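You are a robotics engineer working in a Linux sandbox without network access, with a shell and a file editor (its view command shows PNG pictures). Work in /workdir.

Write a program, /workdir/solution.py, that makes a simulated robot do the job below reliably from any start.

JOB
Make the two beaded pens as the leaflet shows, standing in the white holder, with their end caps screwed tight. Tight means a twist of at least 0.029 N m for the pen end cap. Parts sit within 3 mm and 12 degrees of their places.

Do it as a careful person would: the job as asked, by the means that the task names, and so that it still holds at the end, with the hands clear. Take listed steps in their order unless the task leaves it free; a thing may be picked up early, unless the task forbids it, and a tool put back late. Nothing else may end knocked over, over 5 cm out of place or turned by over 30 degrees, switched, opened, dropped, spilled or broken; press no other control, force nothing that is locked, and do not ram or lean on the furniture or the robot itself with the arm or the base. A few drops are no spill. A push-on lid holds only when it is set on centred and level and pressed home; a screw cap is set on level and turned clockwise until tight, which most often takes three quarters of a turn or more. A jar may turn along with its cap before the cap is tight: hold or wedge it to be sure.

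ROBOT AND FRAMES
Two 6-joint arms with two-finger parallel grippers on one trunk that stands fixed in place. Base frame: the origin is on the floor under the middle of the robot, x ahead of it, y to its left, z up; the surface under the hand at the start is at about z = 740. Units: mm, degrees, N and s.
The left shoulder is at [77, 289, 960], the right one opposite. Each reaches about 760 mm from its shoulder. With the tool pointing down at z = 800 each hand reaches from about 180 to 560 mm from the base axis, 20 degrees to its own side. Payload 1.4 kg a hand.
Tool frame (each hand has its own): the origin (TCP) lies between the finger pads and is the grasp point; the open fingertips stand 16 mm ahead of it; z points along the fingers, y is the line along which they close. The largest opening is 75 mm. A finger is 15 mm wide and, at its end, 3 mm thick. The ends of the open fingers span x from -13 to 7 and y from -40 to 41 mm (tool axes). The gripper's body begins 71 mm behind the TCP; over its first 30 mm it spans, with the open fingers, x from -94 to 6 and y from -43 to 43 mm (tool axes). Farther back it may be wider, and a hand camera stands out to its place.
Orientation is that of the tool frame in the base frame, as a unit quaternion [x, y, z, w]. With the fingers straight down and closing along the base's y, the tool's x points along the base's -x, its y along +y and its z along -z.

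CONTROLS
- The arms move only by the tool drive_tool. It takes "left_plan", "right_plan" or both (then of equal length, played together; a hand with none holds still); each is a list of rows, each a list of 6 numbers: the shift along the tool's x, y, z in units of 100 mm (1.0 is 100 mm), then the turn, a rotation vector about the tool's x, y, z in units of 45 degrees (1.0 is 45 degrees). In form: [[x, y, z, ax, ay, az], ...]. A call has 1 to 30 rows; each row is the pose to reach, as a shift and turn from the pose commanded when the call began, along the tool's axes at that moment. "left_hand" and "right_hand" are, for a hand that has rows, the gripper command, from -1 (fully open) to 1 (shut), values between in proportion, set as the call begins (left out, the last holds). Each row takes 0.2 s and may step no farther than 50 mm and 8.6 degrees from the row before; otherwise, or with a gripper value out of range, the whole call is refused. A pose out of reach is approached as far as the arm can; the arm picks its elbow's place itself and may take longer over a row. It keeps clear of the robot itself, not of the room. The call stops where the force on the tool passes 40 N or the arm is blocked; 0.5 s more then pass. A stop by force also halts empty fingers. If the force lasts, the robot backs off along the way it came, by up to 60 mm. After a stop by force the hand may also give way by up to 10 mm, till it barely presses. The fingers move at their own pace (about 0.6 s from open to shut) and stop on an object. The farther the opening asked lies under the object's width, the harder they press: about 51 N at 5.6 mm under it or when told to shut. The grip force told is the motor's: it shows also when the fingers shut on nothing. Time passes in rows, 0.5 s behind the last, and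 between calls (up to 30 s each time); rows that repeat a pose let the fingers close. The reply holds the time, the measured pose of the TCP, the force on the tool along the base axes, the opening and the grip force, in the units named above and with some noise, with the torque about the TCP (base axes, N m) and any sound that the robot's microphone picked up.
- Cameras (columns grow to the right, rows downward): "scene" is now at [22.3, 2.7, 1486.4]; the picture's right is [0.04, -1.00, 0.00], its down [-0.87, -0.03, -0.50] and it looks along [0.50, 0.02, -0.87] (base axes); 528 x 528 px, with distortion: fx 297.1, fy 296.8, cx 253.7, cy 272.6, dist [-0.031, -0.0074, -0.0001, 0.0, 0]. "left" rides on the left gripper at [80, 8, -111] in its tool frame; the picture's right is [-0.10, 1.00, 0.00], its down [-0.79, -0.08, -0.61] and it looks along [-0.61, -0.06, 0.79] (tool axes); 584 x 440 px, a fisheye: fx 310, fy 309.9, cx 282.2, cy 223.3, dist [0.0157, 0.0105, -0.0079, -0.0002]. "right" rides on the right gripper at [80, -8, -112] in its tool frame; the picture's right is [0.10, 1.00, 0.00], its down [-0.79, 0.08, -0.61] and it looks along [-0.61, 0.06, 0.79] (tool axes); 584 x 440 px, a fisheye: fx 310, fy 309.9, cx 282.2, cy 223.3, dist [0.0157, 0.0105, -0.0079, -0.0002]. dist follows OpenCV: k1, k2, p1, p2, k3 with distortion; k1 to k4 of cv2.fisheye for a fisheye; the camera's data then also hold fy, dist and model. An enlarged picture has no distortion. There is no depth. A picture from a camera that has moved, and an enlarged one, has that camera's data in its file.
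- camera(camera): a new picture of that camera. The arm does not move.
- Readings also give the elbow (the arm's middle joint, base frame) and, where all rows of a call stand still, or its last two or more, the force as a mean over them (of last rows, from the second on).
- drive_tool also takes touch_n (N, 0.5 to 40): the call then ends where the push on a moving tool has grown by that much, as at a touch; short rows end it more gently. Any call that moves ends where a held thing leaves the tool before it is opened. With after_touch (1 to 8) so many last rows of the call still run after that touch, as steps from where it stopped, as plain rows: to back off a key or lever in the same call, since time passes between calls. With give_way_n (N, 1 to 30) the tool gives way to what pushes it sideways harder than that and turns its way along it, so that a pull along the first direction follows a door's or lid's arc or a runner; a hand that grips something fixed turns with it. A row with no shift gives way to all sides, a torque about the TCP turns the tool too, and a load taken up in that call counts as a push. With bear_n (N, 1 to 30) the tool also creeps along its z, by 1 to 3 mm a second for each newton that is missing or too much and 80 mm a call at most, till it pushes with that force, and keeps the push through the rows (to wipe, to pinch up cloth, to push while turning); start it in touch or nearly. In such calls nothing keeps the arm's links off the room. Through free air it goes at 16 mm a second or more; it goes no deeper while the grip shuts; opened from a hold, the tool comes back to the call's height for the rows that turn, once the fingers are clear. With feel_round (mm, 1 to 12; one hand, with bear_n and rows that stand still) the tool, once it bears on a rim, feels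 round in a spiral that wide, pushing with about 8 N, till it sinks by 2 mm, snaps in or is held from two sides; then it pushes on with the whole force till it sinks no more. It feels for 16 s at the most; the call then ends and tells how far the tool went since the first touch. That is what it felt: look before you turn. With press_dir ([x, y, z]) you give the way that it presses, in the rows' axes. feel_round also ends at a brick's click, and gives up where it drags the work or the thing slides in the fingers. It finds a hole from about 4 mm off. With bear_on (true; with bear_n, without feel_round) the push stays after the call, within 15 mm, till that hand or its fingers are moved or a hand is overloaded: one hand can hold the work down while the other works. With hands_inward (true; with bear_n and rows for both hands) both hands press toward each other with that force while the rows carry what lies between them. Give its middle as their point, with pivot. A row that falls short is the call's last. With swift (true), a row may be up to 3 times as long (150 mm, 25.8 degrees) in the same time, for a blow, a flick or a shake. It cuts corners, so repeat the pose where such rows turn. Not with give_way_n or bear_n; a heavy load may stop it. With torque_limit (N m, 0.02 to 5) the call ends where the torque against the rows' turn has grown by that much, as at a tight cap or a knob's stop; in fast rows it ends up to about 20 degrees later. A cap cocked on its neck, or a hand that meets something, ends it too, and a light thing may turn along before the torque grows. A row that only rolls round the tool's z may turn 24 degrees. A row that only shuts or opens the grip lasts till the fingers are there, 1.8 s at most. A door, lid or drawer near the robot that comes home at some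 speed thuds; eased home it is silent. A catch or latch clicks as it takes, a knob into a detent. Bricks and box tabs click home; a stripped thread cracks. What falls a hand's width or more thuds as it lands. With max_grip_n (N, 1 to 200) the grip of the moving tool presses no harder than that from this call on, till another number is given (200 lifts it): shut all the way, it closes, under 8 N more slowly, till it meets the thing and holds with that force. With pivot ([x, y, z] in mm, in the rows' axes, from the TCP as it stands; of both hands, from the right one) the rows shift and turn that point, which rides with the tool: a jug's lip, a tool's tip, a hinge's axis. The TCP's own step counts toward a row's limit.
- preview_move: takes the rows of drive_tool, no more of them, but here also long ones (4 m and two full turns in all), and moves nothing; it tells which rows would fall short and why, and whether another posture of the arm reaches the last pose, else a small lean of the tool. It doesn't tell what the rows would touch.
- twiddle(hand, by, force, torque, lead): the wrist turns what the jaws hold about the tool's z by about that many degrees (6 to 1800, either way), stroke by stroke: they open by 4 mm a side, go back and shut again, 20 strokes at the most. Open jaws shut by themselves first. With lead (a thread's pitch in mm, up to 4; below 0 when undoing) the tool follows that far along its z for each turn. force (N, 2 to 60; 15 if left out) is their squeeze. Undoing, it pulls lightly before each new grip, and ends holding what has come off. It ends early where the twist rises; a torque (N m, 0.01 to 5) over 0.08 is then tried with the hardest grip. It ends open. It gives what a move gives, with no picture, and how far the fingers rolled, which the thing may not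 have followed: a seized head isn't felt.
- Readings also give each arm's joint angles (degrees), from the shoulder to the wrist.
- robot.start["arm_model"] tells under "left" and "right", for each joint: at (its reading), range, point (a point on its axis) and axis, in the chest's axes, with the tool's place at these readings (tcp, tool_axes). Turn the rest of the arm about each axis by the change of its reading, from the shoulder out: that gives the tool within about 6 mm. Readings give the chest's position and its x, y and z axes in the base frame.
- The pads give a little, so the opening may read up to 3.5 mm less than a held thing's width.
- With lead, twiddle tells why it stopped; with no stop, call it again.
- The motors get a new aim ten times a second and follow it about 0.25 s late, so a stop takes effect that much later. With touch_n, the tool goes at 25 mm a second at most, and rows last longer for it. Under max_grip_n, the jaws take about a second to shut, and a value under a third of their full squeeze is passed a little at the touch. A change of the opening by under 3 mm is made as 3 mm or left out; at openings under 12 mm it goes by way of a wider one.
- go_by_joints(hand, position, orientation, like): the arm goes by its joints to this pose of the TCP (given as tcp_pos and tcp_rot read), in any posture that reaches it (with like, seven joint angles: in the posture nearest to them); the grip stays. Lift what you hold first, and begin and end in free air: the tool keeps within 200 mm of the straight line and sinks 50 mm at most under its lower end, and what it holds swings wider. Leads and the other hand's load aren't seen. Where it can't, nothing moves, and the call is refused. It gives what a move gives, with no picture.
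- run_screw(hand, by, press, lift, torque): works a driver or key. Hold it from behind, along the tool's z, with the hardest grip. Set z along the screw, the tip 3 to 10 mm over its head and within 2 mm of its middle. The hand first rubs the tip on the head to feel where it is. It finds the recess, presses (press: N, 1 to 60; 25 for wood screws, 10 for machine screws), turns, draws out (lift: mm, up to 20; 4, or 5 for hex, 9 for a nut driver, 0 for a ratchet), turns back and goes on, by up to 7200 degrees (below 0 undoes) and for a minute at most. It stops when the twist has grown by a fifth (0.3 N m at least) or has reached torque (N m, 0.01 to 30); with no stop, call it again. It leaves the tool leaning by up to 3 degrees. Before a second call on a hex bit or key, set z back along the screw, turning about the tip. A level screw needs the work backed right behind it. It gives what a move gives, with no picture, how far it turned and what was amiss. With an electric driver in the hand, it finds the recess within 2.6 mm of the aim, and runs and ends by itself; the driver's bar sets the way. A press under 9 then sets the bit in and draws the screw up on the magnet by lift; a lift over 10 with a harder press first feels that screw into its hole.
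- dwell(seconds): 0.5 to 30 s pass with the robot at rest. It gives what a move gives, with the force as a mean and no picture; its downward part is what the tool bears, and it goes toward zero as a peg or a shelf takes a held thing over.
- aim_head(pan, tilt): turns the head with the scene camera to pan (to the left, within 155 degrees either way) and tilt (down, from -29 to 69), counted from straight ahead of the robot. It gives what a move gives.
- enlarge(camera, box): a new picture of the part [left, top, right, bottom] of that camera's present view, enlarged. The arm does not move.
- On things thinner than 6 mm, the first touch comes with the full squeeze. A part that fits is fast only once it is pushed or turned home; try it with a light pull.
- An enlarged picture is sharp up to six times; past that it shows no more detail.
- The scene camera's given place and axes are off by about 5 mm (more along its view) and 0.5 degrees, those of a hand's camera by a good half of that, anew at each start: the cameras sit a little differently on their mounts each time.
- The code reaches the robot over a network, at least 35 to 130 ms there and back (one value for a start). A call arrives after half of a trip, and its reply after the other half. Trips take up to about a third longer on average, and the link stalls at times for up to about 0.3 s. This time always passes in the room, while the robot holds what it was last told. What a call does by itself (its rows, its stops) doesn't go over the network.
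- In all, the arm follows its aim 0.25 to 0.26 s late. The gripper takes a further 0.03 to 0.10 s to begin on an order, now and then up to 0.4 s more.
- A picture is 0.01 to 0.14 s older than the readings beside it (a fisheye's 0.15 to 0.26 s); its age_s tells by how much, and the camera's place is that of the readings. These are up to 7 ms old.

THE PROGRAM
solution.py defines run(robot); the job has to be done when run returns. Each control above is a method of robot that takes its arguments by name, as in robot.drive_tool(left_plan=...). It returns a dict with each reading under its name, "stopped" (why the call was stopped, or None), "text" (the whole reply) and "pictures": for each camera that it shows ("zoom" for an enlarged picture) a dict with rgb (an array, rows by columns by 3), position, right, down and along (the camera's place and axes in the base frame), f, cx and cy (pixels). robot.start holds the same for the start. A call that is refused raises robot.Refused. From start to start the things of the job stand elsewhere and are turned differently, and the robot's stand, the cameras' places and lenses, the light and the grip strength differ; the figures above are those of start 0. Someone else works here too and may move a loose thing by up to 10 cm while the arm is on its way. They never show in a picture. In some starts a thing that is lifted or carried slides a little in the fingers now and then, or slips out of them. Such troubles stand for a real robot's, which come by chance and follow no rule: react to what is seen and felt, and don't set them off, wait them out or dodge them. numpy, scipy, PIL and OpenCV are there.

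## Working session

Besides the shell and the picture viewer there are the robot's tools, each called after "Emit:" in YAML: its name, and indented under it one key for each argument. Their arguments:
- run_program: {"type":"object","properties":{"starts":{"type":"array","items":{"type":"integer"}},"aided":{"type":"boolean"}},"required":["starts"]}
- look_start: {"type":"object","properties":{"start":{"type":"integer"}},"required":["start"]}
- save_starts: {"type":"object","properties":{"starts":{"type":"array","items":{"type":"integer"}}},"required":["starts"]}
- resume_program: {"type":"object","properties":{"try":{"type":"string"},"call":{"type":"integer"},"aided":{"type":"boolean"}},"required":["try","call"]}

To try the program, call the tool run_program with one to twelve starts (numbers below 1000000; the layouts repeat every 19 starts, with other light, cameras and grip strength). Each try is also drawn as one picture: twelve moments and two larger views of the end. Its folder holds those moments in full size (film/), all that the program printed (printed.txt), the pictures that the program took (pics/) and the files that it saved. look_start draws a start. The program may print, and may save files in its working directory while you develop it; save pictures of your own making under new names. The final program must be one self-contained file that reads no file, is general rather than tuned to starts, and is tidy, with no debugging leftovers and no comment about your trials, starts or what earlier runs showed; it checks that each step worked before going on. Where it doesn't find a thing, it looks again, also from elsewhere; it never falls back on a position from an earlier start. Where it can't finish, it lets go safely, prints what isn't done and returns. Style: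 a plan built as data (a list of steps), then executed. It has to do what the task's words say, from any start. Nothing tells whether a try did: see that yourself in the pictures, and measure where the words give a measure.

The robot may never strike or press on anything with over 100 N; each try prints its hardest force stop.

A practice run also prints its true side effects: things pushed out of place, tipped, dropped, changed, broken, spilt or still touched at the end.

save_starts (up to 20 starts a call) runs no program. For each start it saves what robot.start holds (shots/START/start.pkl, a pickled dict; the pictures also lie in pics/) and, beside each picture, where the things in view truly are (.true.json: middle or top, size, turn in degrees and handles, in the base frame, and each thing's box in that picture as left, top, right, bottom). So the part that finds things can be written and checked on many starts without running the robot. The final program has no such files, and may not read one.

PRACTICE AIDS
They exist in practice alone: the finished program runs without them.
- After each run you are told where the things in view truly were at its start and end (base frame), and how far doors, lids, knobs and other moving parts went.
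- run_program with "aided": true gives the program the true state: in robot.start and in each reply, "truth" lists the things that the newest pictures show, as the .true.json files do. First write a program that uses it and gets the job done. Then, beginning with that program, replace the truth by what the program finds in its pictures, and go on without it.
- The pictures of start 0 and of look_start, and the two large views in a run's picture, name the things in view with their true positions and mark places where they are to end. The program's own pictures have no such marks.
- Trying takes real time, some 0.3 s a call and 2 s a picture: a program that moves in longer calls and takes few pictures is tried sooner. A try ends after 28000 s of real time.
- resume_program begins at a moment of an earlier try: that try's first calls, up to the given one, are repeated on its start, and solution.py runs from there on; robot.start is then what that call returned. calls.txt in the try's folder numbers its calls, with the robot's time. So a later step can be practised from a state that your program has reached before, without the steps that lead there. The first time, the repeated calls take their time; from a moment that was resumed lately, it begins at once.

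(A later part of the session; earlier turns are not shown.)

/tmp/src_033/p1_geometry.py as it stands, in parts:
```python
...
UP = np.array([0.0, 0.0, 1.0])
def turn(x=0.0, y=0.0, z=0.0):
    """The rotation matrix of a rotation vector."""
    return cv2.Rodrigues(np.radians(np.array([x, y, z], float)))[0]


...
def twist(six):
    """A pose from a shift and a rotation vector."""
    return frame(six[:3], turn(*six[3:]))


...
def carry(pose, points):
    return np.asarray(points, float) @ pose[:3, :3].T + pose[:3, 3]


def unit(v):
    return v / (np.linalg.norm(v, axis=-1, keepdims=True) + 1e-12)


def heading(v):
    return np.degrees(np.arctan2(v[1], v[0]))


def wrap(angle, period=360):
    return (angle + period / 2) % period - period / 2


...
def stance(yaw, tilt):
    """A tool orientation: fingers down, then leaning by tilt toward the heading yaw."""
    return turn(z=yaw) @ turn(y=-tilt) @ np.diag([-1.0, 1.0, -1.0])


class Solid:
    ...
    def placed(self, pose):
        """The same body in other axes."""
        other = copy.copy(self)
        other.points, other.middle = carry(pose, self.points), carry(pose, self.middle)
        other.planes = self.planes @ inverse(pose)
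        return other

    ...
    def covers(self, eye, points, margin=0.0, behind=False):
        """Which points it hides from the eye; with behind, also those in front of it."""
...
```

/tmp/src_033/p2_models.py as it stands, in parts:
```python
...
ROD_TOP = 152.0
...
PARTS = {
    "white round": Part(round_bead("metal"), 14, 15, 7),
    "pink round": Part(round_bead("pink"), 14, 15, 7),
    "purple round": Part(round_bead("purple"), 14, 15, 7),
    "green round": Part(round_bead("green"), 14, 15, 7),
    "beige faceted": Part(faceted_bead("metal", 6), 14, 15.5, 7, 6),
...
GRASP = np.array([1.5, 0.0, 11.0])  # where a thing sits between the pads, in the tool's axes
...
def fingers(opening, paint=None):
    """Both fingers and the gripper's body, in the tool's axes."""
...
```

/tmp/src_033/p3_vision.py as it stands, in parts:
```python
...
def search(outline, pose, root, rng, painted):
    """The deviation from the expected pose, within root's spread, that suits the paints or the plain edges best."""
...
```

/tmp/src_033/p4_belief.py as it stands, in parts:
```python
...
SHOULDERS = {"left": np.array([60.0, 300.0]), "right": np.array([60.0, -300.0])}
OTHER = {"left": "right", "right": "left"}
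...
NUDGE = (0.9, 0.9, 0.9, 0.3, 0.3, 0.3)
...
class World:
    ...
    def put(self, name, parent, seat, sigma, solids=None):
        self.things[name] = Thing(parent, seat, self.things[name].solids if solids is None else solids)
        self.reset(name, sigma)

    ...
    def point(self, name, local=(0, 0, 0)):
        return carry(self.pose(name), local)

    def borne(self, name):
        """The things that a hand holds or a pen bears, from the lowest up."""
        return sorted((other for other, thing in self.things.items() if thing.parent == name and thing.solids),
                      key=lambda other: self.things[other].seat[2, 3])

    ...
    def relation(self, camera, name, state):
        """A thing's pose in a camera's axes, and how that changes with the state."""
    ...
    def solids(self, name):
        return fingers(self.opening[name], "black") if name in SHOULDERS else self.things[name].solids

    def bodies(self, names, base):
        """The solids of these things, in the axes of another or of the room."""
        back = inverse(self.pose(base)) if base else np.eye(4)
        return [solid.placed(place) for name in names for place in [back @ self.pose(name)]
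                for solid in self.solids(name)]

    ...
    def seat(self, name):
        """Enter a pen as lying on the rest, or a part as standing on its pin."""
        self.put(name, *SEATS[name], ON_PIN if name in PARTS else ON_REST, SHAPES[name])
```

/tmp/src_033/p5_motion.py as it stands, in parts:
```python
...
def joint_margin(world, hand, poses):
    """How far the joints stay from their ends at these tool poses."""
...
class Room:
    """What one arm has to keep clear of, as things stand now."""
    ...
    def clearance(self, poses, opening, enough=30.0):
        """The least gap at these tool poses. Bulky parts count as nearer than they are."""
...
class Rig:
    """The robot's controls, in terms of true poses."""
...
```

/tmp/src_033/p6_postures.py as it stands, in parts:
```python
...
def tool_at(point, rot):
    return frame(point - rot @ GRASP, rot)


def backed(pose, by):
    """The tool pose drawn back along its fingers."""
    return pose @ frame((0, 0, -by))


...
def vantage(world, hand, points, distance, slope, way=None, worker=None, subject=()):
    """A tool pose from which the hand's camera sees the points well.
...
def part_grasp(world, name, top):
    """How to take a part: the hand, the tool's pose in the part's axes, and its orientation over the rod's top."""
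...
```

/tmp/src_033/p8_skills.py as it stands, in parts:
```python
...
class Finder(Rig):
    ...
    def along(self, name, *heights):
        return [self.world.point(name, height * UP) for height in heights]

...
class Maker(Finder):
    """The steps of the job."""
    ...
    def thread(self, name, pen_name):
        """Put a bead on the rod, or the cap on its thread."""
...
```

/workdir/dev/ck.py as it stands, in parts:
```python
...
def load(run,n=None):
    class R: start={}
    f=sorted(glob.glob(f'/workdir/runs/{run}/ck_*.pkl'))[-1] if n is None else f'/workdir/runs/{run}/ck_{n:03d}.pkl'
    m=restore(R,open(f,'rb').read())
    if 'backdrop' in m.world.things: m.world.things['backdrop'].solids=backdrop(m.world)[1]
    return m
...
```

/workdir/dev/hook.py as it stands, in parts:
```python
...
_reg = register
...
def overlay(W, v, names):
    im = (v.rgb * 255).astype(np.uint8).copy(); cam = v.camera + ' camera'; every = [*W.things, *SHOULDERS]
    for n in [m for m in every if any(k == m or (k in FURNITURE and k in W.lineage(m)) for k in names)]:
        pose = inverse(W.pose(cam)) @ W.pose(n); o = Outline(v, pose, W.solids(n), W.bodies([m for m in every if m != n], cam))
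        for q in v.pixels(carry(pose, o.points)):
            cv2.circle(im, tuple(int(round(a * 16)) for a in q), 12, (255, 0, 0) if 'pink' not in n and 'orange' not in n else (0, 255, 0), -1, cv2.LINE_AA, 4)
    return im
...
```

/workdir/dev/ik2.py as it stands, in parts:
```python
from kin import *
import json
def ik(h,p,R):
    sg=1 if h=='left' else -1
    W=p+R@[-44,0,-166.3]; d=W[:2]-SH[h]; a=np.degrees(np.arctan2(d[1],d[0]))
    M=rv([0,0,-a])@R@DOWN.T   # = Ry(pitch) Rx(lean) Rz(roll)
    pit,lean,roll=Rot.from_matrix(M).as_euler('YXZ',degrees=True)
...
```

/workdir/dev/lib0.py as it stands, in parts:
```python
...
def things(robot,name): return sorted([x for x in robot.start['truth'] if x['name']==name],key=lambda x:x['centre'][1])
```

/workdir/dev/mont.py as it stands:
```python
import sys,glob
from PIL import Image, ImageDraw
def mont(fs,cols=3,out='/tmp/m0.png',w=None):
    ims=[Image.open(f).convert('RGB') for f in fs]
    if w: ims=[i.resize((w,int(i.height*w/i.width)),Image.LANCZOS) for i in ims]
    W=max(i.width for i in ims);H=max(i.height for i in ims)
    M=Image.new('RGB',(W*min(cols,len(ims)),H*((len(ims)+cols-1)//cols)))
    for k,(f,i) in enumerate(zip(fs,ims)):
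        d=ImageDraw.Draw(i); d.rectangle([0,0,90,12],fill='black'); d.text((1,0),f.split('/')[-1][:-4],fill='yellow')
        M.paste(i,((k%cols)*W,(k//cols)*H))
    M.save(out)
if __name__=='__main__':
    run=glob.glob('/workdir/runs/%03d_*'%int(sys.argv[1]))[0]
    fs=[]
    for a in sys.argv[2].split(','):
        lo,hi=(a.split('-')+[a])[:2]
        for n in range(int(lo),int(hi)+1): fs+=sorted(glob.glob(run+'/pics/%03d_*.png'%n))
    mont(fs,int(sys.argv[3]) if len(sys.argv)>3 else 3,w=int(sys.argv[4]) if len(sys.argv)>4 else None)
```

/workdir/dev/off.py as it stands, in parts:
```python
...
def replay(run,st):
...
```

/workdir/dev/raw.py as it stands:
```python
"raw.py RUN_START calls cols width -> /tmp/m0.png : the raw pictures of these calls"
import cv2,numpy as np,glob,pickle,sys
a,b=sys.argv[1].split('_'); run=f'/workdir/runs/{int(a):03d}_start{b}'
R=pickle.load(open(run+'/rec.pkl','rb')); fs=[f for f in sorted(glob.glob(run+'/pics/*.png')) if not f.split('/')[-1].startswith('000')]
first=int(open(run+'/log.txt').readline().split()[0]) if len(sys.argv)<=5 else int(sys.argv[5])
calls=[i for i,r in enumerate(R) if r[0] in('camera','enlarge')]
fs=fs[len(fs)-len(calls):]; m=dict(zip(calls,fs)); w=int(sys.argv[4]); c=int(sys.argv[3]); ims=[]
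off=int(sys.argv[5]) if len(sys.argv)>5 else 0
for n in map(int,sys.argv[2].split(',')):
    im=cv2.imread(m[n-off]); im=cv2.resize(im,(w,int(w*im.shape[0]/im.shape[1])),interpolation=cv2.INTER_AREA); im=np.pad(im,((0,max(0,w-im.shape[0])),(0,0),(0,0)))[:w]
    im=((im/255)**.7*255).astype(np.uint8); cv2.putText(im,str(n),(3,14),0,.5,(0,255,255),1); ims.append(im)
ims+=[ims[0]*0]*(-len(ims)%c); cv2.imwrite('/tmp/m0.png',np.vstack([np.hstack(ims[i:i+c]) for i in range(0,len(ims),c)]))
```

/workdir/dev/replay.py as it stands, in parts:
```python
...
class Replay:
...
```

View /tmp/m0.png

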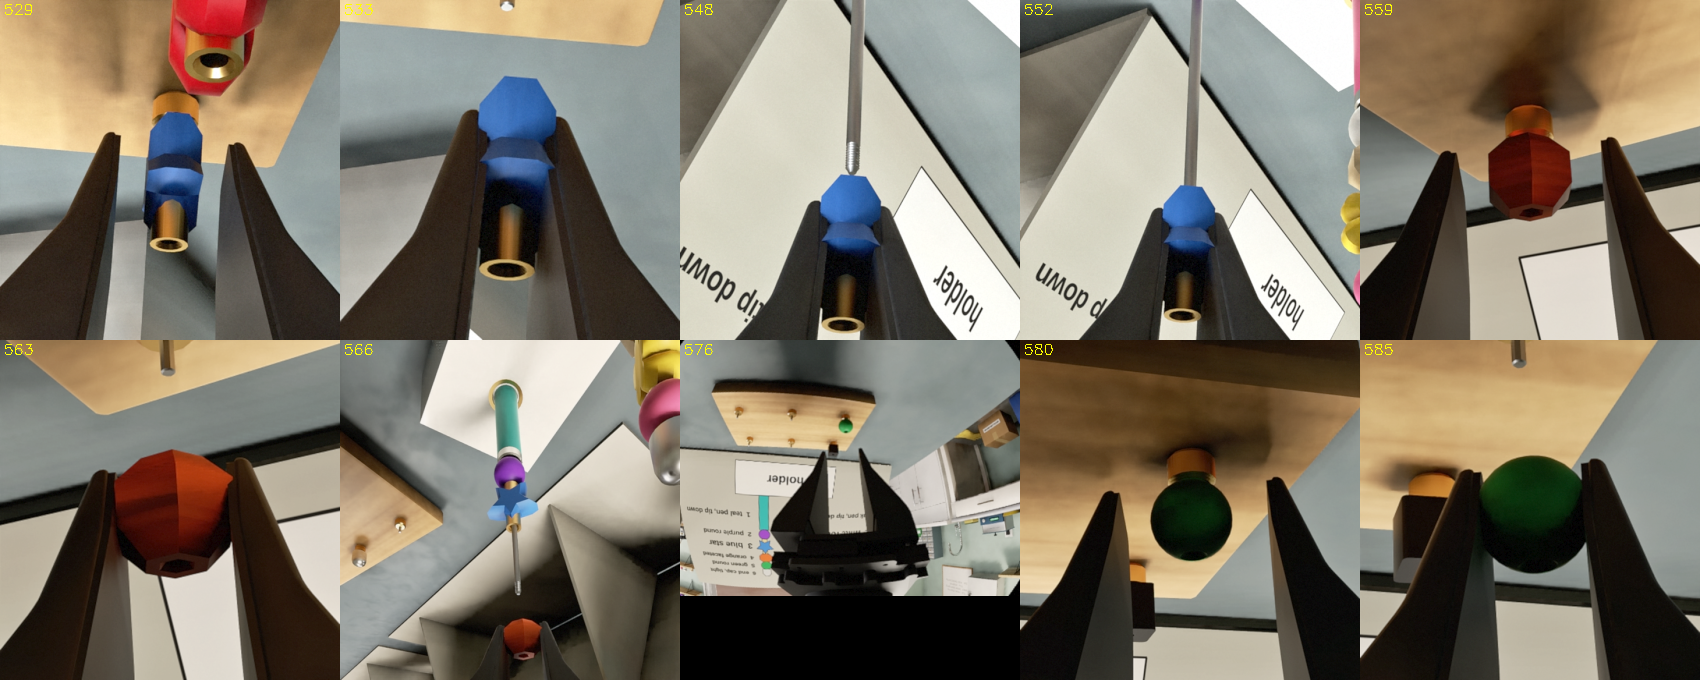

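```bash
cd /workdir && python3 - <<'EOF'
s=open('dev/raw.py').read()
s=s.replace("fs=fs[len(fs)-len(calls):]; m=dict(zip(calls,fs));","""import json
J=[(f,json.load(open(f[:-4]+'.json'))) for f in fs]
def match(i):
    p=list(R[i][2]['pictures'].values())[0]; return min(J,key=lambda j:np.abs(np.array(j[1]['position'])-p['position']).sum()+abs(j[1]['f']-p['f'])+100*np.abs(np.array(j[1]['along'])-p['along']).sum())[0]
m={i:match(i) for i in calls};""")
open('dev/raw.py','w').write(s)
EOF
python3 dev/raw.py 33_125 529,533,548,552,559,563,566,576,580,585 5 340; ls runs/033_start125/pics | tail -3
```

```text
995_zoom.png
996_zoom.json
996_zoom.png
```

View /tmp/m0.png

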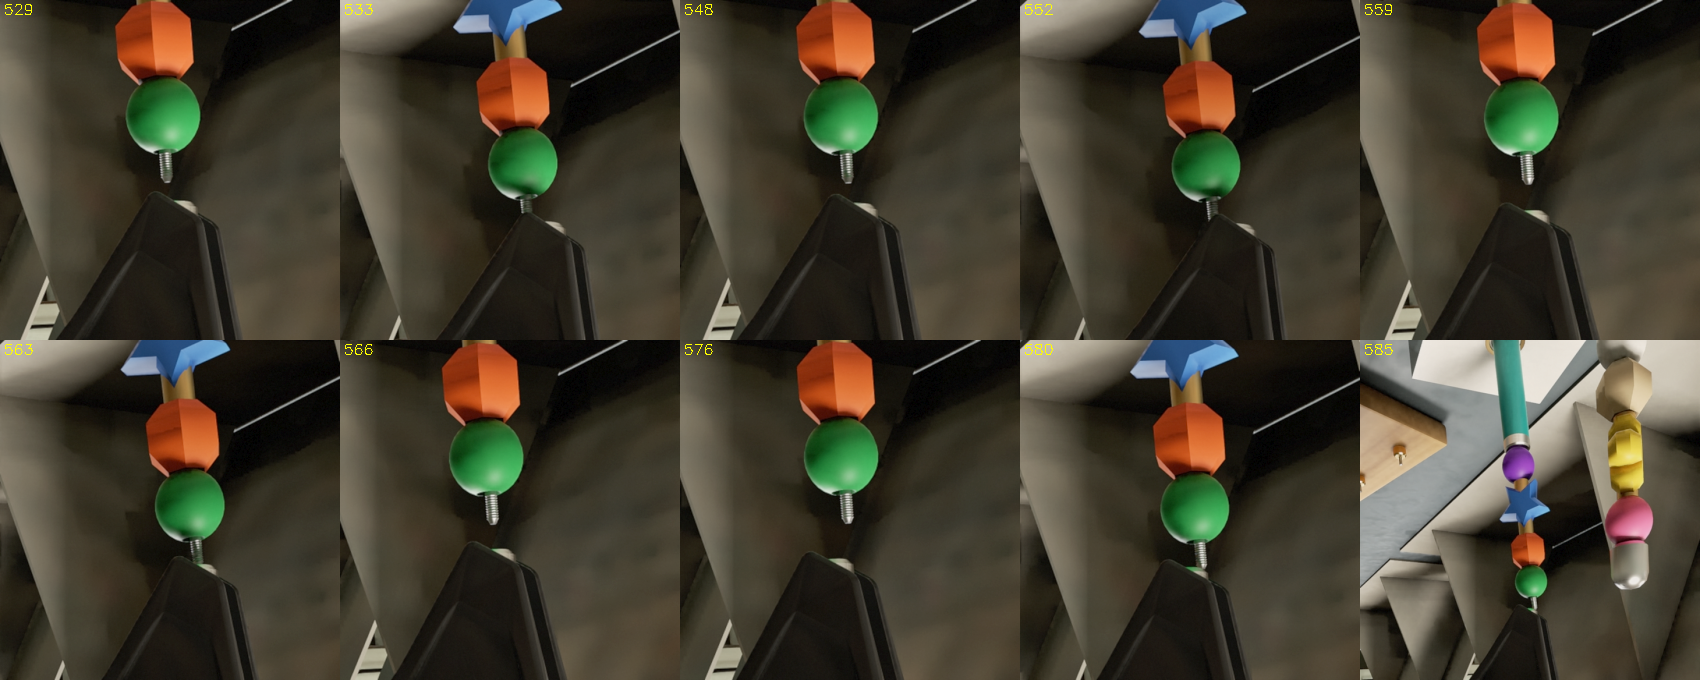

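```bash
cd /workdir && cat > dev/watchstat.py <<'EOF'
import glob,sys,re,collections
for run in sys.argv[1:]:
  for f in sorted(glob.glob(f'/workdir/runs/{run}_*/log.txt')):
    out=[]; cur=None
    for l in open(f):
        w=l.split()
        if len(w)<4: continue
        if w[2:4]==['==','enter']: cur=dict(hand=w[4],name=w[5]+' '+w[6],s=[],n=0,last=None); out.append(cur)
        elif w[2] in('TROUBLE',) or w[2:4]==['==','release']: cur=None
        elif cur and w[2]=='fit' and w[3]!=cur['hand'] and w[4]+' '+w[5]==cur['name']: cur['s'].append(float(w[7]))
        elif cur and w[2]=='WATCHED': cur['n']+=1; cur['last']=re.search(r'\[(.*?)\]',l).group(1).split()
    print(f.split('/')[-2][4:],' | '.join('%s %s w%d seen %d/%d z%s'%(c['name'][:7],c['hand'][0],c['n'],sum(x>.42 for x in c['s']),len(c['s']),c['last'][2] if c['last'] else '') for c in out if 'cap' in c['name'] or c['n']>5 or min(c['s']+[1])<.42))
EOF
python3 dev/watchstat.py 029 033
```

```text
start100 left ca l w2 seen 1/2 z-3.89 | right c r w4 seen 4/4 z-4.43
start101 white r l w3 seen 0/3 z-6.31 | left ca l w2 seen 2/2 z-2.05 | purple  r w3 seen 2/3 z-10.82 | orange  l w7 seen 7/7 z-3.82 | right c r w9 seen 9/9 z-4.45
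start102 left ca l w2 seen 2/2 z-4.12 | purple  r w4 seen 2/4 z-7.15 | green r l w3 seen 0/3 z-5.85 | right c r w9 seen 14/14 z-3.84
start103 beige f r w2 seen 0/2 z-4.87 | pink ro r w9 seen 5/9 z-4.35 | left ca l w2 seen 2/2 z-3.96 | orange  l w4 seen 3/4 z-2.03 | right c r w2 seen 2/2 z-3.75
start104 beige f r w3 seen 2/3 z-5.05 | left ca l w2 seen 2/2 z-3.77 | right c r w2 seen 2/2 z-4.56
start105 white r l w11 seen 7/11 z-9.88 | left ca l w11 seen 2/13 z4.99 | left ca l w3 seen 2/3 z-4.22 | purple  r w2 seen 1/2 z-10.39 | orange  l w3 seen 0/3 z-3.31 | right c r w4 seen 7/7 z-3.
start108 white r l w8 seen 3/8 z4.75 | white r l w4 seen 3/4 z-3.53 | pink ro r w4 seen 3/4 z-8.89 | left ca l w3 seen 3/3 z-3.8 | purple  r w7 seen 7/7 z-6.64 | green r l w2 seen 1/2 z-4.47 | right c r w4 seen 3/4 z-4.59
start109 left ca l w2 seen 2/2 z-3.62 | purple  r w2 seen 0/2 z-5.36 | right c r w4 seen 4/4 z-4.28
start110 left ca l w2 seen 0/2 z-2.74 | purple  r w14 seen 14/14 z-5.97 | green r l w2 seen 1/2 z-4.65 | right c r w2 seen 2/2 z-4.21
start111 white r l w3 seen 2/3 z-4.7 | left ca l w5 seen 5/5 z-4.03 | right c r w3 seen 3/3 z-4.21
start113 white r l w2 seen 1/2 z-5.01 | left ca l w3 seen 3/3 z-2.39 | purple  r w4 seen 0/4 z-3.58 | green r l w7 seen 7/7 z-5.63 | right c r w3 seen 3/3 z-4.48
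start99 white r l w2 seen 0/2 z-3.63 | pink ro r w2 seen 0/2 z-5.38 | left ca l w2 seen 2/2 z-4.08 | purple  r w2 seen 0/2 z-10.55 | right c r w2 seen 2/2 z-4.43
start114 white r l w2 seen 0/2 z-3.78 | left ca l w6 seen 6/6 z-4.33 | purple  r w7 seen 5/7 z-5.93 | right c r w3 seen 3/3 z-4.
start115 white r l w3 seen 0/3 z-3.57 | beige f r w4 seen 3/4 z-11.72 | left ca l w2 seen 2/2 z-4. | right c r w2 seen 2/2 z-4.37
start116 left ca l w3 seen 3/3 z-4.22 | green r l w2 seen 0/2 z-3.38 | right c r w4 seen 4/4 z-4.54
start117 left ca l w9 seen 6/9 z-5.06 | right c r w3 seen 2/3 z-3.22
start118 left ca l w2 seen 2/2 z-4.28 | purple  r w2 seen 0/2 z-10.16
start119 white r l w4 seen 3/4 z-4.05 | yellow  l w9 seen 9/9 z-7.41 | left ca l w4 seen 4/4 z-4.67 | right c r w3 seen 3/3 z-4.26
start120 pink ro r w2 seen 0/2 z-4.16 | left ca l w2 seen 2/2 z-4.08 | green r l w3 seen 0/3 z-3.87 | right c r w4 seen 4/4 z-4.42
start121 white r l w6 seen 5/6 z-6.59 | left ca l w4 seen 3/4 z-4.21 | green r l w8 seen 6/8 z-4.91 | right c r w2 seen 2/2 z-4.4
start125 white r l w2 seen 1/2 z-6.93 | pink ro r w3 seen 2/3 z-4.12 | left ca l w2 seen 2/2 z-3.76 | purple  r w3 seen 2/3 z-6.09 | green r l w2 seen 1/2 z-4.55 | right c r w18 seen 4/18 z-2.72
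start126 left ca l w4 seen 4/4 z-4.2 | purple  r w6 seen 6/6 z-3.47 | right c r w2 seen 2/2 z-4.01
start127 left ca l w2 seen 2/2 z-4.34 | green r l w2 seen 1/2 z-7.42 | right c r w4 seen 1/4 z-4.66
start131 left ca l w2 seen 2/2 z-3.92 | right c r w4 seen 4/4 z-4.32
```

```bash
cd /workdir && cat > /tmp/t2.py <<'EOF'
exec(open('/workdir/dev/ck.py').read())
for name in ('green round','left cap','beige faceted'):
  part=PARTS[name]
  for deeper in (0,-2):
    print(name,'deeper',-deeper,' (mm of outline) rows slope, columns angle 80..150')
    tool=backed(tool_at(part.hold*UP,stance(0,33)),deeper); F=[s.placed(tool) for s in fingers(part.width-1)]
    for slope in (25,15,5,-5):
        row=[]
        for ang in range(80,151,10):
            d=turn(z=ang)@turn(y=slope)@[1,0,0]; eye=part.hold*UP-225*d
            rim,_=part.solids[0].rim(eye,.25); k=np.ones(len(rim),bool)
            for s in F: k&=~s.covers(eye,rim,.6)
            row.append(k.sum()*.25)
        print('  %3d'%slope,np.round(row))
EOF
python3 /tmp/t2.py
cat > /tmp/t3.py <<'EOF'
import pickle,glob,numpy as np,sys
from scipy.spatial.transform import Rotation as Ro
for f in sorted(glob.glob('/workdir/runs/033_*/log.txt')):
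    R=pickle.load(open(f[:-7]+'rec.pkl','rb')); out=[]
    for l in open(f):
        w=l.split()
        if w[2:4]==['==','enter']:
            n=int(w[0]); a,b=[list(R[k][2]['pictures'].values())[0] for k in (n-1,n)]
            h=lambda v:np.degrees(np.arctan2(v[1],v[0]))
            out.append('%3.0f/%2.0f'%(abs((h(a['along'])-h(b['along'])+180)%360-180),-np.degrees(np.arcsin(a['along'][2]))))
    print(f.split('/')[-2][4:],*out)
EOF
python3 /tmp/t3.py
```

```text
green round deeper 0  (mm of outline) rows slope, columns angle 80..150
   25 [ 0.  0.  0.  6. 21. 27. 33. 34.]
   15 [10.  0.  7. 18. 22. 27. 32. 33.]
    5 [18. 17. 12. 18. 23. 27. 31. 32.]
   -5 [28. 26. 24. 22. 24. 28. 32. 33.]
green round deeper 2  (mm of outline) rows slope, columns angle 80..150
   25 [ 0.  0.  0.  0.  9. 18. 25. 29.]
   15 [ 9.  0.  0.  0. 10. 21. 26. 29.]
    5 [14.  7.  0.  6. 17. 22. 26. 29.]
   -5 [16. 15. 12. 13. 19. 24. 29. 31.]
left cap deeper 0  (mm of outline) rows slope, columns angle 80..150
   25 [ 8.  5.  8. 10. 17. 24. 27. 23.]
   15 [17. 16. 11. 13. 20. 25. 27. 26.]
    5 [21. 20. 18. 14. 20. 25. 28. 24.]
   -5 [24. 24. 22. 20. 18. 23. 26. 22.]
left cap deeper 2  (mm of outline) rows slope, columns angle 80..150
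   25 [ 7.  0.  0.  0.  0. 15. 21. 17.]
   15 [10.  6.  0.  4.  8. 18. 22. 19.]
    5 [12. 11. 11.  8. 10. 19. 24. 18.]
   -5 [16. 18. 15. 10.  8. 16. 19. 14.]
beige faceted deeper 0  (mm of outline) rows slope, columns angle 80..150
   25 [ 5.  0.  2. 17. 25. 24. 28. 28.]
   15 [12.  8. 14. 19. 28. 26. 26. 30.]
    5 [24. 23. 17. 20. 29. 24. 28. 31.]
   -5 [32. 31. 32. 27. 31. 28. 30. 32.]
beige faceted deeper 2  (mm of outline) rows slope, columns angle 80..150
   25 [ 2.  0.  0.  0. 12. 16. 22. 24.]
   15 [12.  0.  0.  3. 22. 20. 21. 26.]
    5 [15. 10.  4. 13. 24. 18. 23. 28.]
   -5 [19. 22. 20. 19. 26. 17. 26. 30.]
start114 107/-10 107/-7 108/-10 107/-6 107/-9 108/-7 110/-7 109/-9 108/-9 109/-7
start115 103/-9 102/-2 105/-9 102/-2 103/-9 108/-2 109/-2 109/-9 108/-9 108/-2
start116 108/-8 108/-7 109/-8 108/-7 108/-8 112/-7 114/-7 113/-8 113/-8 112/-6
start117 108/-7 108/-7 109/-7 108/-7 109/-6 103/-7 104/-7 102/-6 102/-6 103/-7
start118 104/-9 105/-10 106/-9 105/-10 105/-9 101/-10 102/-10 111/-9
start119 103/-6 104/-9 104/-6 104/-9 104/-6 102/-9 123/-8 102/-6 101/-6 102/-9
start120 104/-9 104/-9 104/-9 103/-9 103/-9 107/-9 109/-9  98/-9  97/-9 107/-9
start121 105/-7 105/-10 105/-7 106/-10 104/-7 104/-10  95/-10 104/-6 103/-7  95/-11
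start125 110/-9 109/-7 111/-9 109/-7 109/-9 110/-7 111/-7 111/-9 110/-10 109/-7
start126 102/-10 101/-7 103/-10 101/-7 102/-10 101/-7 102/-7 102/-9 102/-10 102/-7
start127 103/-9 104/-11 104/-10 104/-11 103/-10 119/-10 120/-10 109/-9 109/-10 119/-10
start131 111/-9 110/-6 112/-10 110/-6 111/-9 100/-6 101/-6 101/-10 101/-10 100/-6
```

```bash
cd /workdir && cat > /tmp/t4.py <<'EOF'
exec(open('/workdir/dev/ck.py').read())
A,S=float(sys.argv[1]),float(sys.argv[2])
for run in sorted(glob.glob('/workdir/runs/033_*')):
    run=run.split('/')[-1]; L=[l.split() for l in open(f'/workdir/runs/{run}/log.txt') if 'CHECKPOINT' in l]; out=[]
    for l,nx in zip(L,L[1:]):
        if nx[3]!='thread' or not(nx[5]=='cap' or nx[4] in('white','green','purple')): continue
        name,pn=' '.join(nx[4:6]),' '.join(nx[6:8]); m=load(run,int(l[0])); W=m.world
        hand,grasp,m.put=part_grasp(W,name,W.point(pn,ROD_TOP*UP)); yaw=heading(m.put[:,2])
        span=m.along(pn,*ROD_TOP+np.array([-40,-20,0,10])); tool=tool_at(span[2]+7*UP,m.put)
        v=vantage(W,OTHER[hand],span,225,S,(yaw-A,yaw+A),(tool,14),[pn,*W.borne(pn)])
        d=span[2]-carry(v,W.things[OTHER[hand]+' camera'].seat[:3,3])
        out.append('%3.0f/%2.0f/%3.0f j%2.0f g%2.0f'%(abs(wrap(heading(d)-yaw)),-np.degrees(np.arcsin(unit(d)[2])),np.linalg.norm(d),joint_margin(W,OTHER[hand],[v]),Room(W,OTHER[hand],other=(tool,14)).clearance([v],30)))
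    print(run[9:],' | '.join(out),flush=True)
EOF
(python3 /tmp/t4.py 100 15 > /tmp/a.txt & python3 /tmp/t4.py 128 10 > /tmp/b.txt; wait); cat /tmp/a.txt; echo; cat /tmp/b.txt
```

```text
114 100/10/223 j60 g30 | 100/10/222 j60 g30 | 102/10/222 j49 g30 | 101/10/222 j48 g30 | 101/10/222 j50 g30
115  96/10/223 j64 g30 |  96/10/223 j64 g30 | 101/10/223 j48 g30 | 101/10/223 j52 g30 | 101/10/222 j48 g30
116  97/10/223 j61 g30 |  96/10/222 j61 g30 | 100/10/223 j46 g30 | 100/10/222 j55 g30 | 100/10/223 j46 g30
117 103/10/223 j51 g30 | 103/10/222 j51 g30 |  97/10/223 j52 g30 |  97/10/222 j57 g30 |  97/10/222 j52 g30
118  96/10/223 j59 g30 |  96/10/222 j59 g30 |  92/10/222 j62 g28 | 102/10/222 j49 g30
119  98/10/222 j64 g30 |  98/10/222 j64 g30 |  95/10/223 j57 g29 |  95/10/223 j60 g30 |  95/10/222 j57 g29
120 100/10/223 j57 g30 | 100/10/222 j56 g30 | 104/10/222 j50 g30 |  95/10/222 j58 g30 | 105/10/222 j50 g30
121 102/10/223 j52 g30 | 102/10/223 j52 g30 | 101/10/222 j52 g30 | 101/10/223 j52 g30 |  91/10/222 j51 g28
125 104/10/223 j58 g30 | 104/10/223 j58 g30 | 105/10/223 j43 g30 | 105/10/223 j47 g30 | 105/10/223 j43 g30
126  97/10/222 j63 g30 |  97/10/222 j63 g30 |  97/10/223 j47 g30 |  97/10/223 j61 g30 |  97/10/222 j47 g30
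127  96/10/223 j62 g30 |  96/10/223 j61 g30 | 111/10/223 j41 g30 | 102/10/223 j50 g30 | 112/10/222 j41 g30
131 105/10/223 j52 g30 | 105/10/222 j52 g30 |  95/10/223 j55 g29 |  95/10/222 j62 g30 |  95/10/223 j55 g29

114 120/10/223 j38 g28 | 120/10/222 j38 g28 | 122/10/222 j42 g30 | 121/10/222 j37 g29 | 121/10/222 j42 g29
115 116/10/223 j43 g30 | 116/10/223 j43 g30 | 131/10/223 j35 g30 | 131/10/223 j34 g30 | 131/10/222 j35 g30
116 127/10/223 j32 g27 | 126/10/222 j32 g27 | 130/10/223 j33 g30 | 130/10/222 j31 g30 | 130/10/223 j33 g30
117 123/10/223 j31 g30 | 123/10/222 j29 g30 | 127/10/223 j34 g30 | 127/10/223 j32 g30 | 127/10/222 j34 g30
118 126/10/223 j32 g30 | 126/10/222 j32 g30 |  92/10/222 j62 g28 | 132/10/222 j28 g30
119 128/10/222 j35 g30 | 128/10/222 j35 g30 | 125/10/223 j34 g29 | 125/10/223 j34 g30 | 125/10/222 j34 g29
120 120/10/223 j40 g21 | 120/10/222 j40 g23 | 124/10/222 j33 g30 |  95/10/222 j58 g30 | 125/10/222 j33 g30
121 122/10/223 j26 g30 | 122/10/223 j25 g29 | 131/-0/225 j19 g17 | 121/10/223 j34 g30 | 121/10/222 j16 g30
125 124/10/223 j43 g30 | 124/10/223 j43 g30 | 115/10/223 j49 g30 | 125/10/223 j41 g30 | 115/10/223 j49 g30
126 127/10/222 j34 g30 | 127/10/222 j34 g30 | 117/10/223 j39 g29 | 117/10/223 j41 g30 | 117/10/222 j39 g29
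127 126/10/222 j33 g30 | 126/10/223 j33 g30 | 121/10/223 j34 g30 | 122/10/223 j33 g30 | 122/10/222 j34 g30
131 125/10/223 j33 g30 | 125/10/223 j33 g30 | 115/10/223 j42 g30 | 125/10/223 j34 g30 | 115/10/223 j42 g30
```

```bash
cd /workdir && cat dev/replay.py; grep -n "def loadpic" -A8 dev/off.py; cat dev/ov.py; ls dev
```

```text
"replay(run, upto): the present code on a try's recorded replies"
exec(open('/workdir/dev/ck.py').read()); sys.path.insert(0,'/workdir/dev')
from drops import picfiles
class Done(Exception): pass
class Replay:
    class Refused(Exception): pass
    def __init__(s,run,first=0,upto=10**9):
        s.run,s.R,s.n,s.upto=run,pickle.load(open(f'/workdir/runs/{run}/rec.pkl','rb')),first,upto
        s.start=dict(s.R[0][2],pictures={c:loadpic(f'/workdir/runs/{run}/pics/000_{c}.png') for c in('scene','left','right')})
    def __getattr__(s,name):
        def call(**kw):
            s.n+=1
            if s.n>=min(len(s.R),s.upto+1): raise Done('end')
            nm,k,r=s.R[s.n]
            if nm!=name or k.get('camera')!=kw.get('camera'): raise Done('call %d: %s %s, recorded %s %s'%(s.n,name,kw.get('camera'),nm,k.get('camera')))
            if name in('camera','enlarge'): r=dict(r,pictures={list(r['pictures'])[0]:loadpic(picfiles(s.run)[s.n])})
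            return r
        return call
def say(*a): print('%3d %6.1f' % (STATE['n'], STATE['t']), *a)
5:def loadpic(f):
6-    p=json.load(open(f[:-4]+'.json')); p['rgb']=cv2.imread(f)[:,:,::-1]; return p
7-def truth(st):
8-    T=json.load(open(f'/workdir/shots/{st%19}/pics/000_scene.true.json'))['things']; out={}
9-    caps=sorted([x for x in T if x['name']=='pen end cap'],key=lambda x:x['centre'][1])
10-    for n,c,y in (('right board',caps[0],30),('left board',caps[1],-30)):
11-        R=turn(z=c['yaw']); out[n]=frame((*(c['centre']-R@[0,y,0])[:2],740),R)
12-    P=[x for x in T if x['name']=='beadable pen']; R=turn(z=P[0]['yaw'])
13-    out['rest']=frame((*(np.mean([p['centre'] for p in P],0)-R@[3.5,0,0])[:2],740),R)
"ov.py RUN[_start] a-b,c cols width -> /tmp/m0.png from overlays"
import sys,glob
sys.path.insert(0,'/workdir/dev')
from mont import mont
r,_,st=sys.argv[1].partition('_')
run=glob.glob('/workdir/runs/%03d_start%s'%(int(r),st or '*'))[0]; fs=[]
for a in sys.argv[2].split(','):
    lo,hi=(a.split('-')+[a])[:2]
    for n in range(int(lo),int(hi)+1): fs+=glob.glob(run+'/ov_%03d.jpg'%n)
mont(fs,int(sys.argv[3]) if len(sys.argv)>3 else 4,w=int(sys.argv[4]) if len(sys.argv)>4 else 440)
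an6.py
build.py
cal1.pkl
cal1.py
cal2.py
ck.py
drops.py
dry.sh
e1.py
e2.py
e3.py
e4.py
enters.py
fake.py
fake_extra.py
fric.py
hook.py
hues.py
ik2.py
jdata.py
kin.py
lib0.py
mont.py
moved.py
notes.py
off.py
ov.py
raw.py
replay.py
strokes.py
sub.py
t1.py
t10.py
t2.py
t3.py
t4.py
t5.py
t6.py
t7.py
t8.py
t9.py
t9.sh
vis0.py
watchstat.py
x1.py
x10.py
x11.py
x12.py
x2.py
x3.py
x4.py
x5.py
x6.py
x7.py
x8.py
```

```bash
cd /workdir && cat > /tmp/t5.py <<'EOF'
exec(open('/workdir/dev/replay.py').read())
say=lambda *a:None
views=[]; _p=Rig.picture
def pp(s,*a,**k): v=_p(s,*a,**k); views.append(v); return v
Rig.picture=pp
_w=Maker.watch; OUT=[]; IMS=[]
def w(s,name,pn,*a):
    _w(s,name,pn,*a); W=s.world; hand=W.things[name].parent; v=views[-2]; cam=v.camera+' camera'
    if a and a[0]<-100: return
    rng=np.random.default_rng(0); res=[]
    for nm in (name,hand):
        pose,gain=W.relation(cam,nm,W.state); wide=1.5*gain@W.cov@gain.T+np.diag(np.square(NUDGE))
        d,info,f=_reg(v,pose,wide,W.bodies([nm],nm),W.bodies([o for o in [*W.things,*SHOULDERS] if o!=nm],cam),rng)
        loc=GRASP if nm==hand else 7*UP
        sh=carry(W.pose(nm)@twist(d),loc)-W.point(nm,loc); sight=unit(W.point(nm,loc)-W.point(cam)); side=unit(np.cross(UP,sight))*(1 if hand=='left' else -1)
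        res.append('%.2f(%+.1f,%+.1f)'%(f,sh@side,sh[2]))
    OUT.append(' '.join(res))
    if len(OUT)==1: IMS.append(overlay(W,v,[hand,name,pn]))
Maker.watch=w
for run in sys.argv[2:]:
    L=[l.split() for l in open(f'/workdir/runs/{run}/log.txt') if 'CHECKPOINT' in l]
    for l,nx in zip(L,L[1:]):
        if nx[3]!='thread' or not(nx[5]=='cap' or nx[4] in('green',)): continue
        name,pn=' '.join(nx[4:6]),' '.join(nx[6:8]); m=load(run,int(l[0])); m.robot=Replay(run,int(l[0])); OUT.clear()
        try: m.thread(name,pn)
        except (Done,Trouble) as e: OUT.append(str(e)[:20])
        print(run[9:],name,' | '.join(OUT[:4]),flush=True)
ims=[cv2.resize(((i/255)**.7*255).astype(np.uint8),(400,400),interpolation=cv2.INTER_AREA)[:,:,::-1] for i in IMS]; ims+=[ims[0]*0]*(-len(ims)%4)
cv2.imwrite(sys.argv[1],np.vstack([np.hstack(ims[i:i+4]) for i in range(0,len(ims),4)]))
EOF
(python3 /tmp/t5.py /tmp/a.png 033_start114 033_start115 033_start116 033_start117 > /tmp/a.txt 2>&1 & python3 /tmp/t5.py /tmp/b.png 033_start119 033_start121 033_start125 033_start127 > /tmp/b.txt 2>&1; wait); cat /tmp/a.txt /tmp/b.txt
```

```text
Still running in the background as job /tmp/bash_jobs.1000/26707573599c (pid 10424).bash: 10429 Killed                     python3 /tmp/t5.py /tmp/b.png 033_start119 033_start121 033_start125 033_start127 > /tmp/b.txt 2>&1
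```

View /tmp/b.png

```text
The path /tmp/b.png does not exist. Please provide a valid path.
```

```bash
kill -- -$(cat /tmp/bash_jobs.1000/26707573599c/pid) 2>/dev/null; cd /workdir; cat /tmp/a.txt /tmp/b.txt; free -m; grep -n "def picfiles" -B1 -A8 dev/drops.py
```

```text
114 left cap 0.94(+0.1,-0.1) 0.82(-1.2,-0.9) | 0.93(+0.0,+0.0) 0.79(-1.2,-0.7) | 0.93(-0.1,+0.0) 0.83(-1.1,-0.8) | 0.93(+0.4,+0.1) 0.83(-0.2,-0.5)
114 green round 0.91(+0.0,-0.0) 0.72(-2.0,-0.3) | 0.86(+0.0,-0.0) 0.77(-1.9,-0.3)
114 right cap 0.81(+0.0,+0.0) 0.59(-0.4,+0.6) | 0.89(+0.0,+0.0) 0.60(-0.3,+0.6) | 1.00(-0.0,+0.1) 0.52(-0.4,-0.2)
115 left cap 0.93(+0.1,+0.7) 0.86(-1.0,+0.1) | 0.89(-0.0,+0.1) 0.81(-1.0,-0.4)
115 green round 0.70(-0.1,+0.1) 0.83(-1.0,-0.1) | 1.00(+0.1,-0.0) 0.77(-0.8,-0.1)
115 right cap 1.00(+0.1,+0.0) 0.51(-1.0,+0.2) | 1.00(+0.0,-0.0) 0.54(-0.8,+0.2)
116 left cap 0.93(+0.3,+0.2) 0.83(-1.1,-0.5) | 1.00(-0.1,+0.1) 0.84(-1.3,-0.4) | 1.00(-0.0,+0.1) 0.88(-1.2,-0.3)
116 green round 0.00(+0.0,+0.0) 0.67(-0.9,+0.4) | 0.00(+0.0,+0.0) 0.73(-0.8,+0.1)
116 right cap 0.89(+0.0,-0.0) 0.59(-0.5,+0.9) | 0.89(+0.0,-0.0) 0.59(-0.4,+0.9) | 0.83(+0.0,-0.0) 0.62(-0.4,+0.9) | 0.88(+0.1,+0.0) 0.62(-0.1,+0.8)
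119 left cap 0.89(+0.0,+0.0) 0.60(-1.6,-0.6) | 0.85(+0.0,-0.0) 0.60(-1.5,-0.5) | 0.85(+0.0,-0.0) 0.62(-1.5,-0.6) | 0.89(-0.0,+0.0) 0.49(-1.5,+0.1)
119 green round 1.00(-0.0,+0.0) 0.69(-1.1,-0.0) | 0.95(-0.0,+0.0) 0.76(-0.9,+0.1) | 0.95(-0.0,+0.0) 0.72(-0.8,+0.2) | 1.00(+0.1,-0.1) 0.74(-0.6,+0.1)
119 right cap 0.82(+0.0,-0.1) 0.71(-0.5,+0.0) | 0.86(-0.0,+0.0) 0.59(-0.8,+0.1) | 0.90(-0.0,+0.0) 0.48(-0.9,-0.0)
121 left cap 0.77(+0.0,+0.0) 0.70(-1.4,-0.8) | 0.81(-0.0,-0.0) 0.84(-1.0,-0.1) | 0.00(-0.2,+0.6) 0.71(-0.9,-0.1) | 0.93(+0.8,+0.0) 0.55(-0.4,-0.5)
               total        used        free      shared  buff/cache   available
Mem:            3984        2696        1331          13         160        1287
Swap:              0           0           0
22-@functools.cache
23:def picfiles(run):
24-    R=pickle.load(open(f'/workdir/runs/{run}/rec.pkl','rb')); fs=[f for f in sorted(glob.glob(f'/workdir/runs/{run}/pics/*.png')) if '/000_' not in f]
25-    ns=[n for n,r in enumerate(R) if n and r[0] in('camera','enlarge')]
26-    assert len(ns)==len(fs),(len(ns),len(fs)); return dict(zip(ns,fs))
```

```bash
cd /workdir && sed -i 's/views.append(v); return v/views.append(v); del views[:-2]; return v/; s/if len(OUT)==1: IMS.append(overlay(W,v,\[hand,name,pn\]))/if len(OUT)==1: IMS.append(overlay(W,v,[hand,name,pn])); raise Done("")/; s/(400,400)/(600,600)/; s/%4)/%3)/; s/i:i+4/i:i+3/; s/len(ims),4/len(ims),3/' /tmp/t5.py; timeout 500 python3 /tmp/t5.py /tmp/b.png 033_start114 033_start127
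```

```text
114 left cap 0.94(+0.1,-0.1) 0.82(-1.2,-0.9) | 
114 green round 0.91(+0.0,-0.0) 0.72(-2.0,-0.3) | 
114 right cap 0.81(+0.0,+0.0) 0.59(-0.4,+0.6) | 
127 left cap 0.96(-0.1,+0.1) 0.76(-1.4,-0.4) | 
127 green round 1.00(+0.0,-0.1) 0.67(-0.3,+0.5) | 
127 right cap 0.00(+0.0,+0.0) 0.51(-0.9,+0.3) | 
```

View /tmp/b.png

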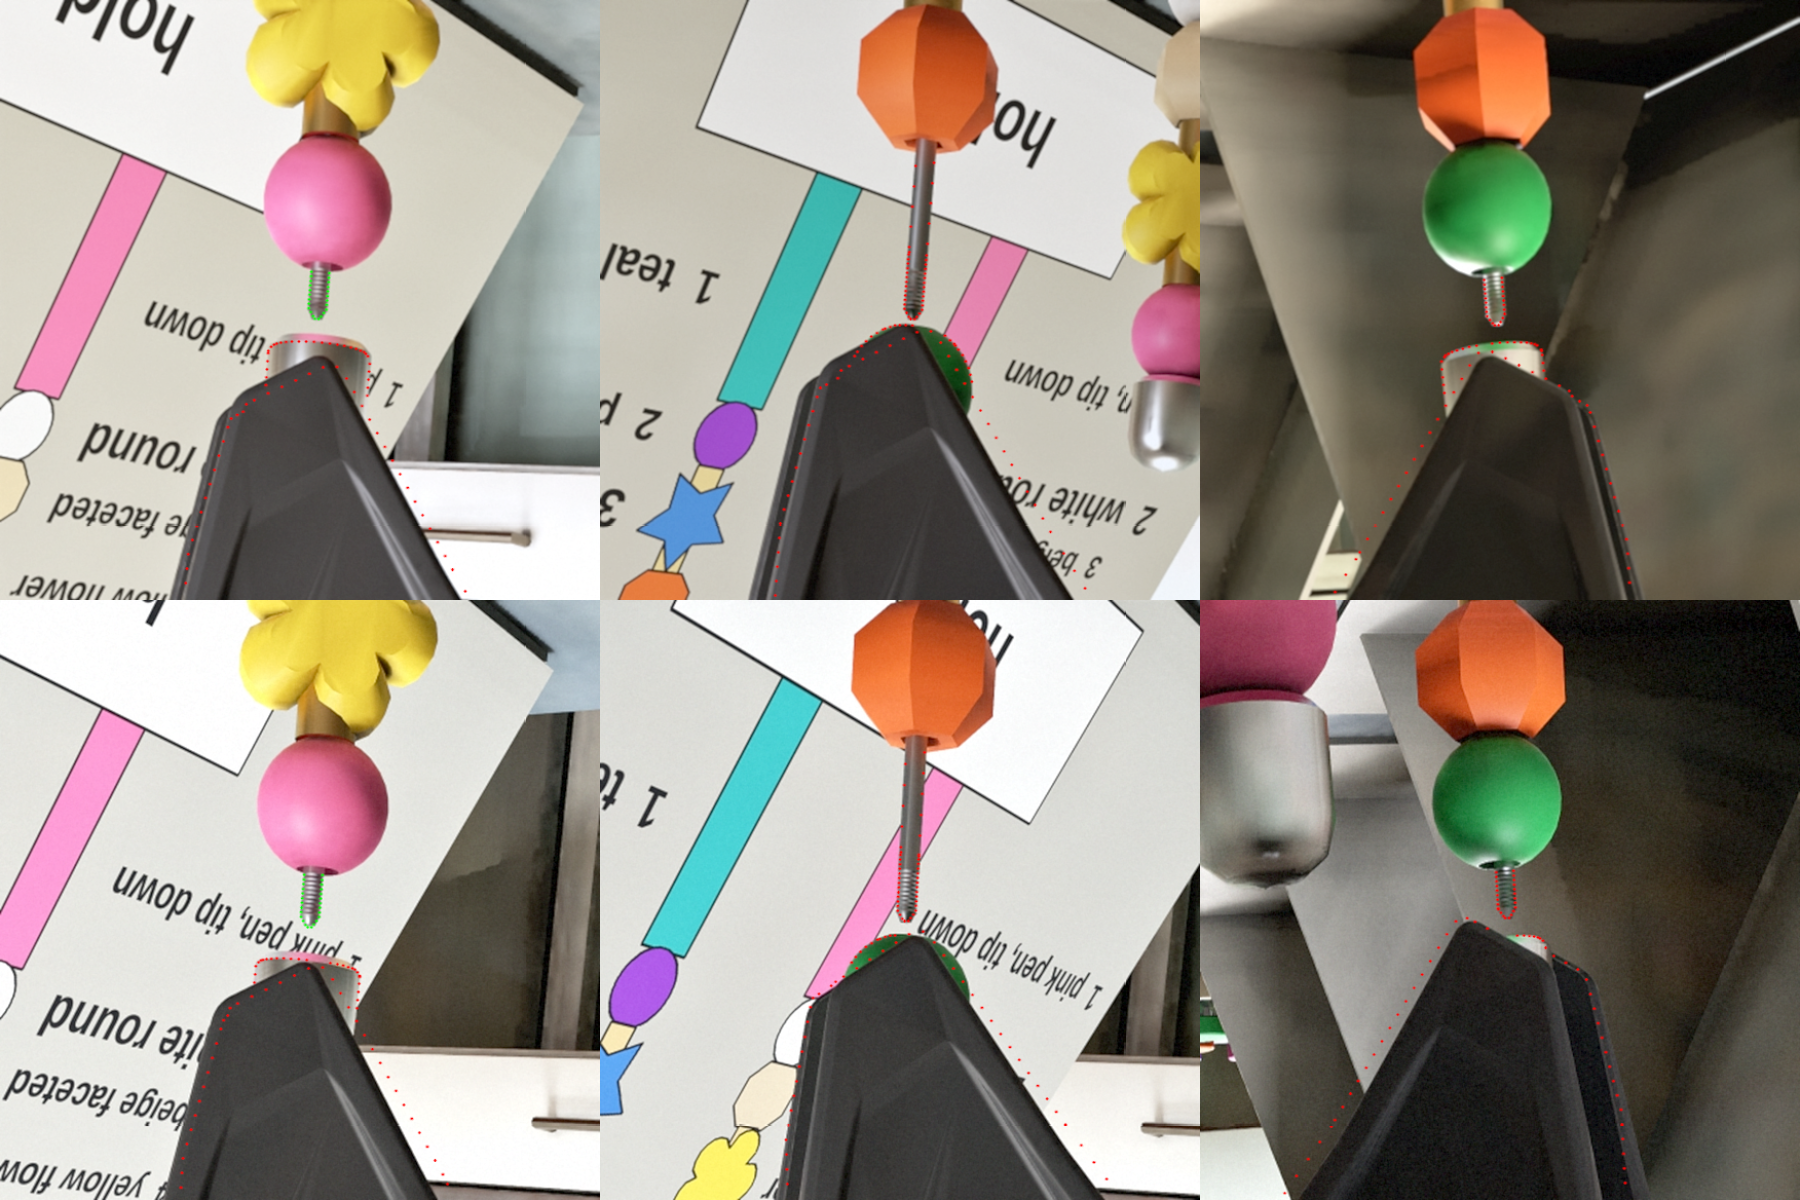

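```bash
cd /workdir && grep -h "heard" runs/029_*/log.txt runs/033_*/log.txt | sed 's/.*heard/heard/' | sort | uniq -c; grep -B2 "heard" runs/029_*/log.txt runs/033_*/log.txt | grep "== " | cut -c1-90 | head; awk '$1>=620' runs/033_start125/log.txt | grep "TROUBLE\|== \(retrieve\|examine\|inspect\|take_part\)\|refined .* 0\.[1-9]\|refined left\|refined right\|seize" | grep -v "\-0\." | uniq | cut -c1-130 | awk '{k=$3 $4; if(k==p && c++>1) next; if(k!=p)c=0; p=k; print}' | head -40
```

```text
      1 heard: thud
runs/033_start125/log.txt-586  811.4 == release right cap teal pen
628  876.8 == inspect right cap
639  916.9 == seize right teal pen
644  922.8 TROUBLE the right cap is not where it was
657  936.4 == inspect right cap
673  985.7 == seize right teal pen
687 1006.1 == seize left right cap
694 1016.6 == seize left right cap
936 1397.0 TROUBLE the right cap is not where it was
951 1413.1 == inspect right cap
971 1471.2 == seize right teal pen
976 1478.5 TROUBLE the right cap is not where it was
991 1495.5 == inspect right cap
1005 1550.8 == seize right teal pen
1010 1556.7 TROUBLE the right cap is not where it was
1025 1572.3 == inspect right cap
1031 1589.4 == take_part right cap teal pen
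1031 1589.4 == retrieve right cap
1033 1593.5    refined scene right cap 5 0.26 [419.07 -82.09 761.74] axis [0.29 0.96 0.  ]
1033 1593.5 == examine right cap
1039 1608.9    refined right right cap 13 0.35 [417.77 -82.03 748.26] axis [0.97 0.22 0.01]
1047 1629.7 TROUBLE no posture for the right cap
```

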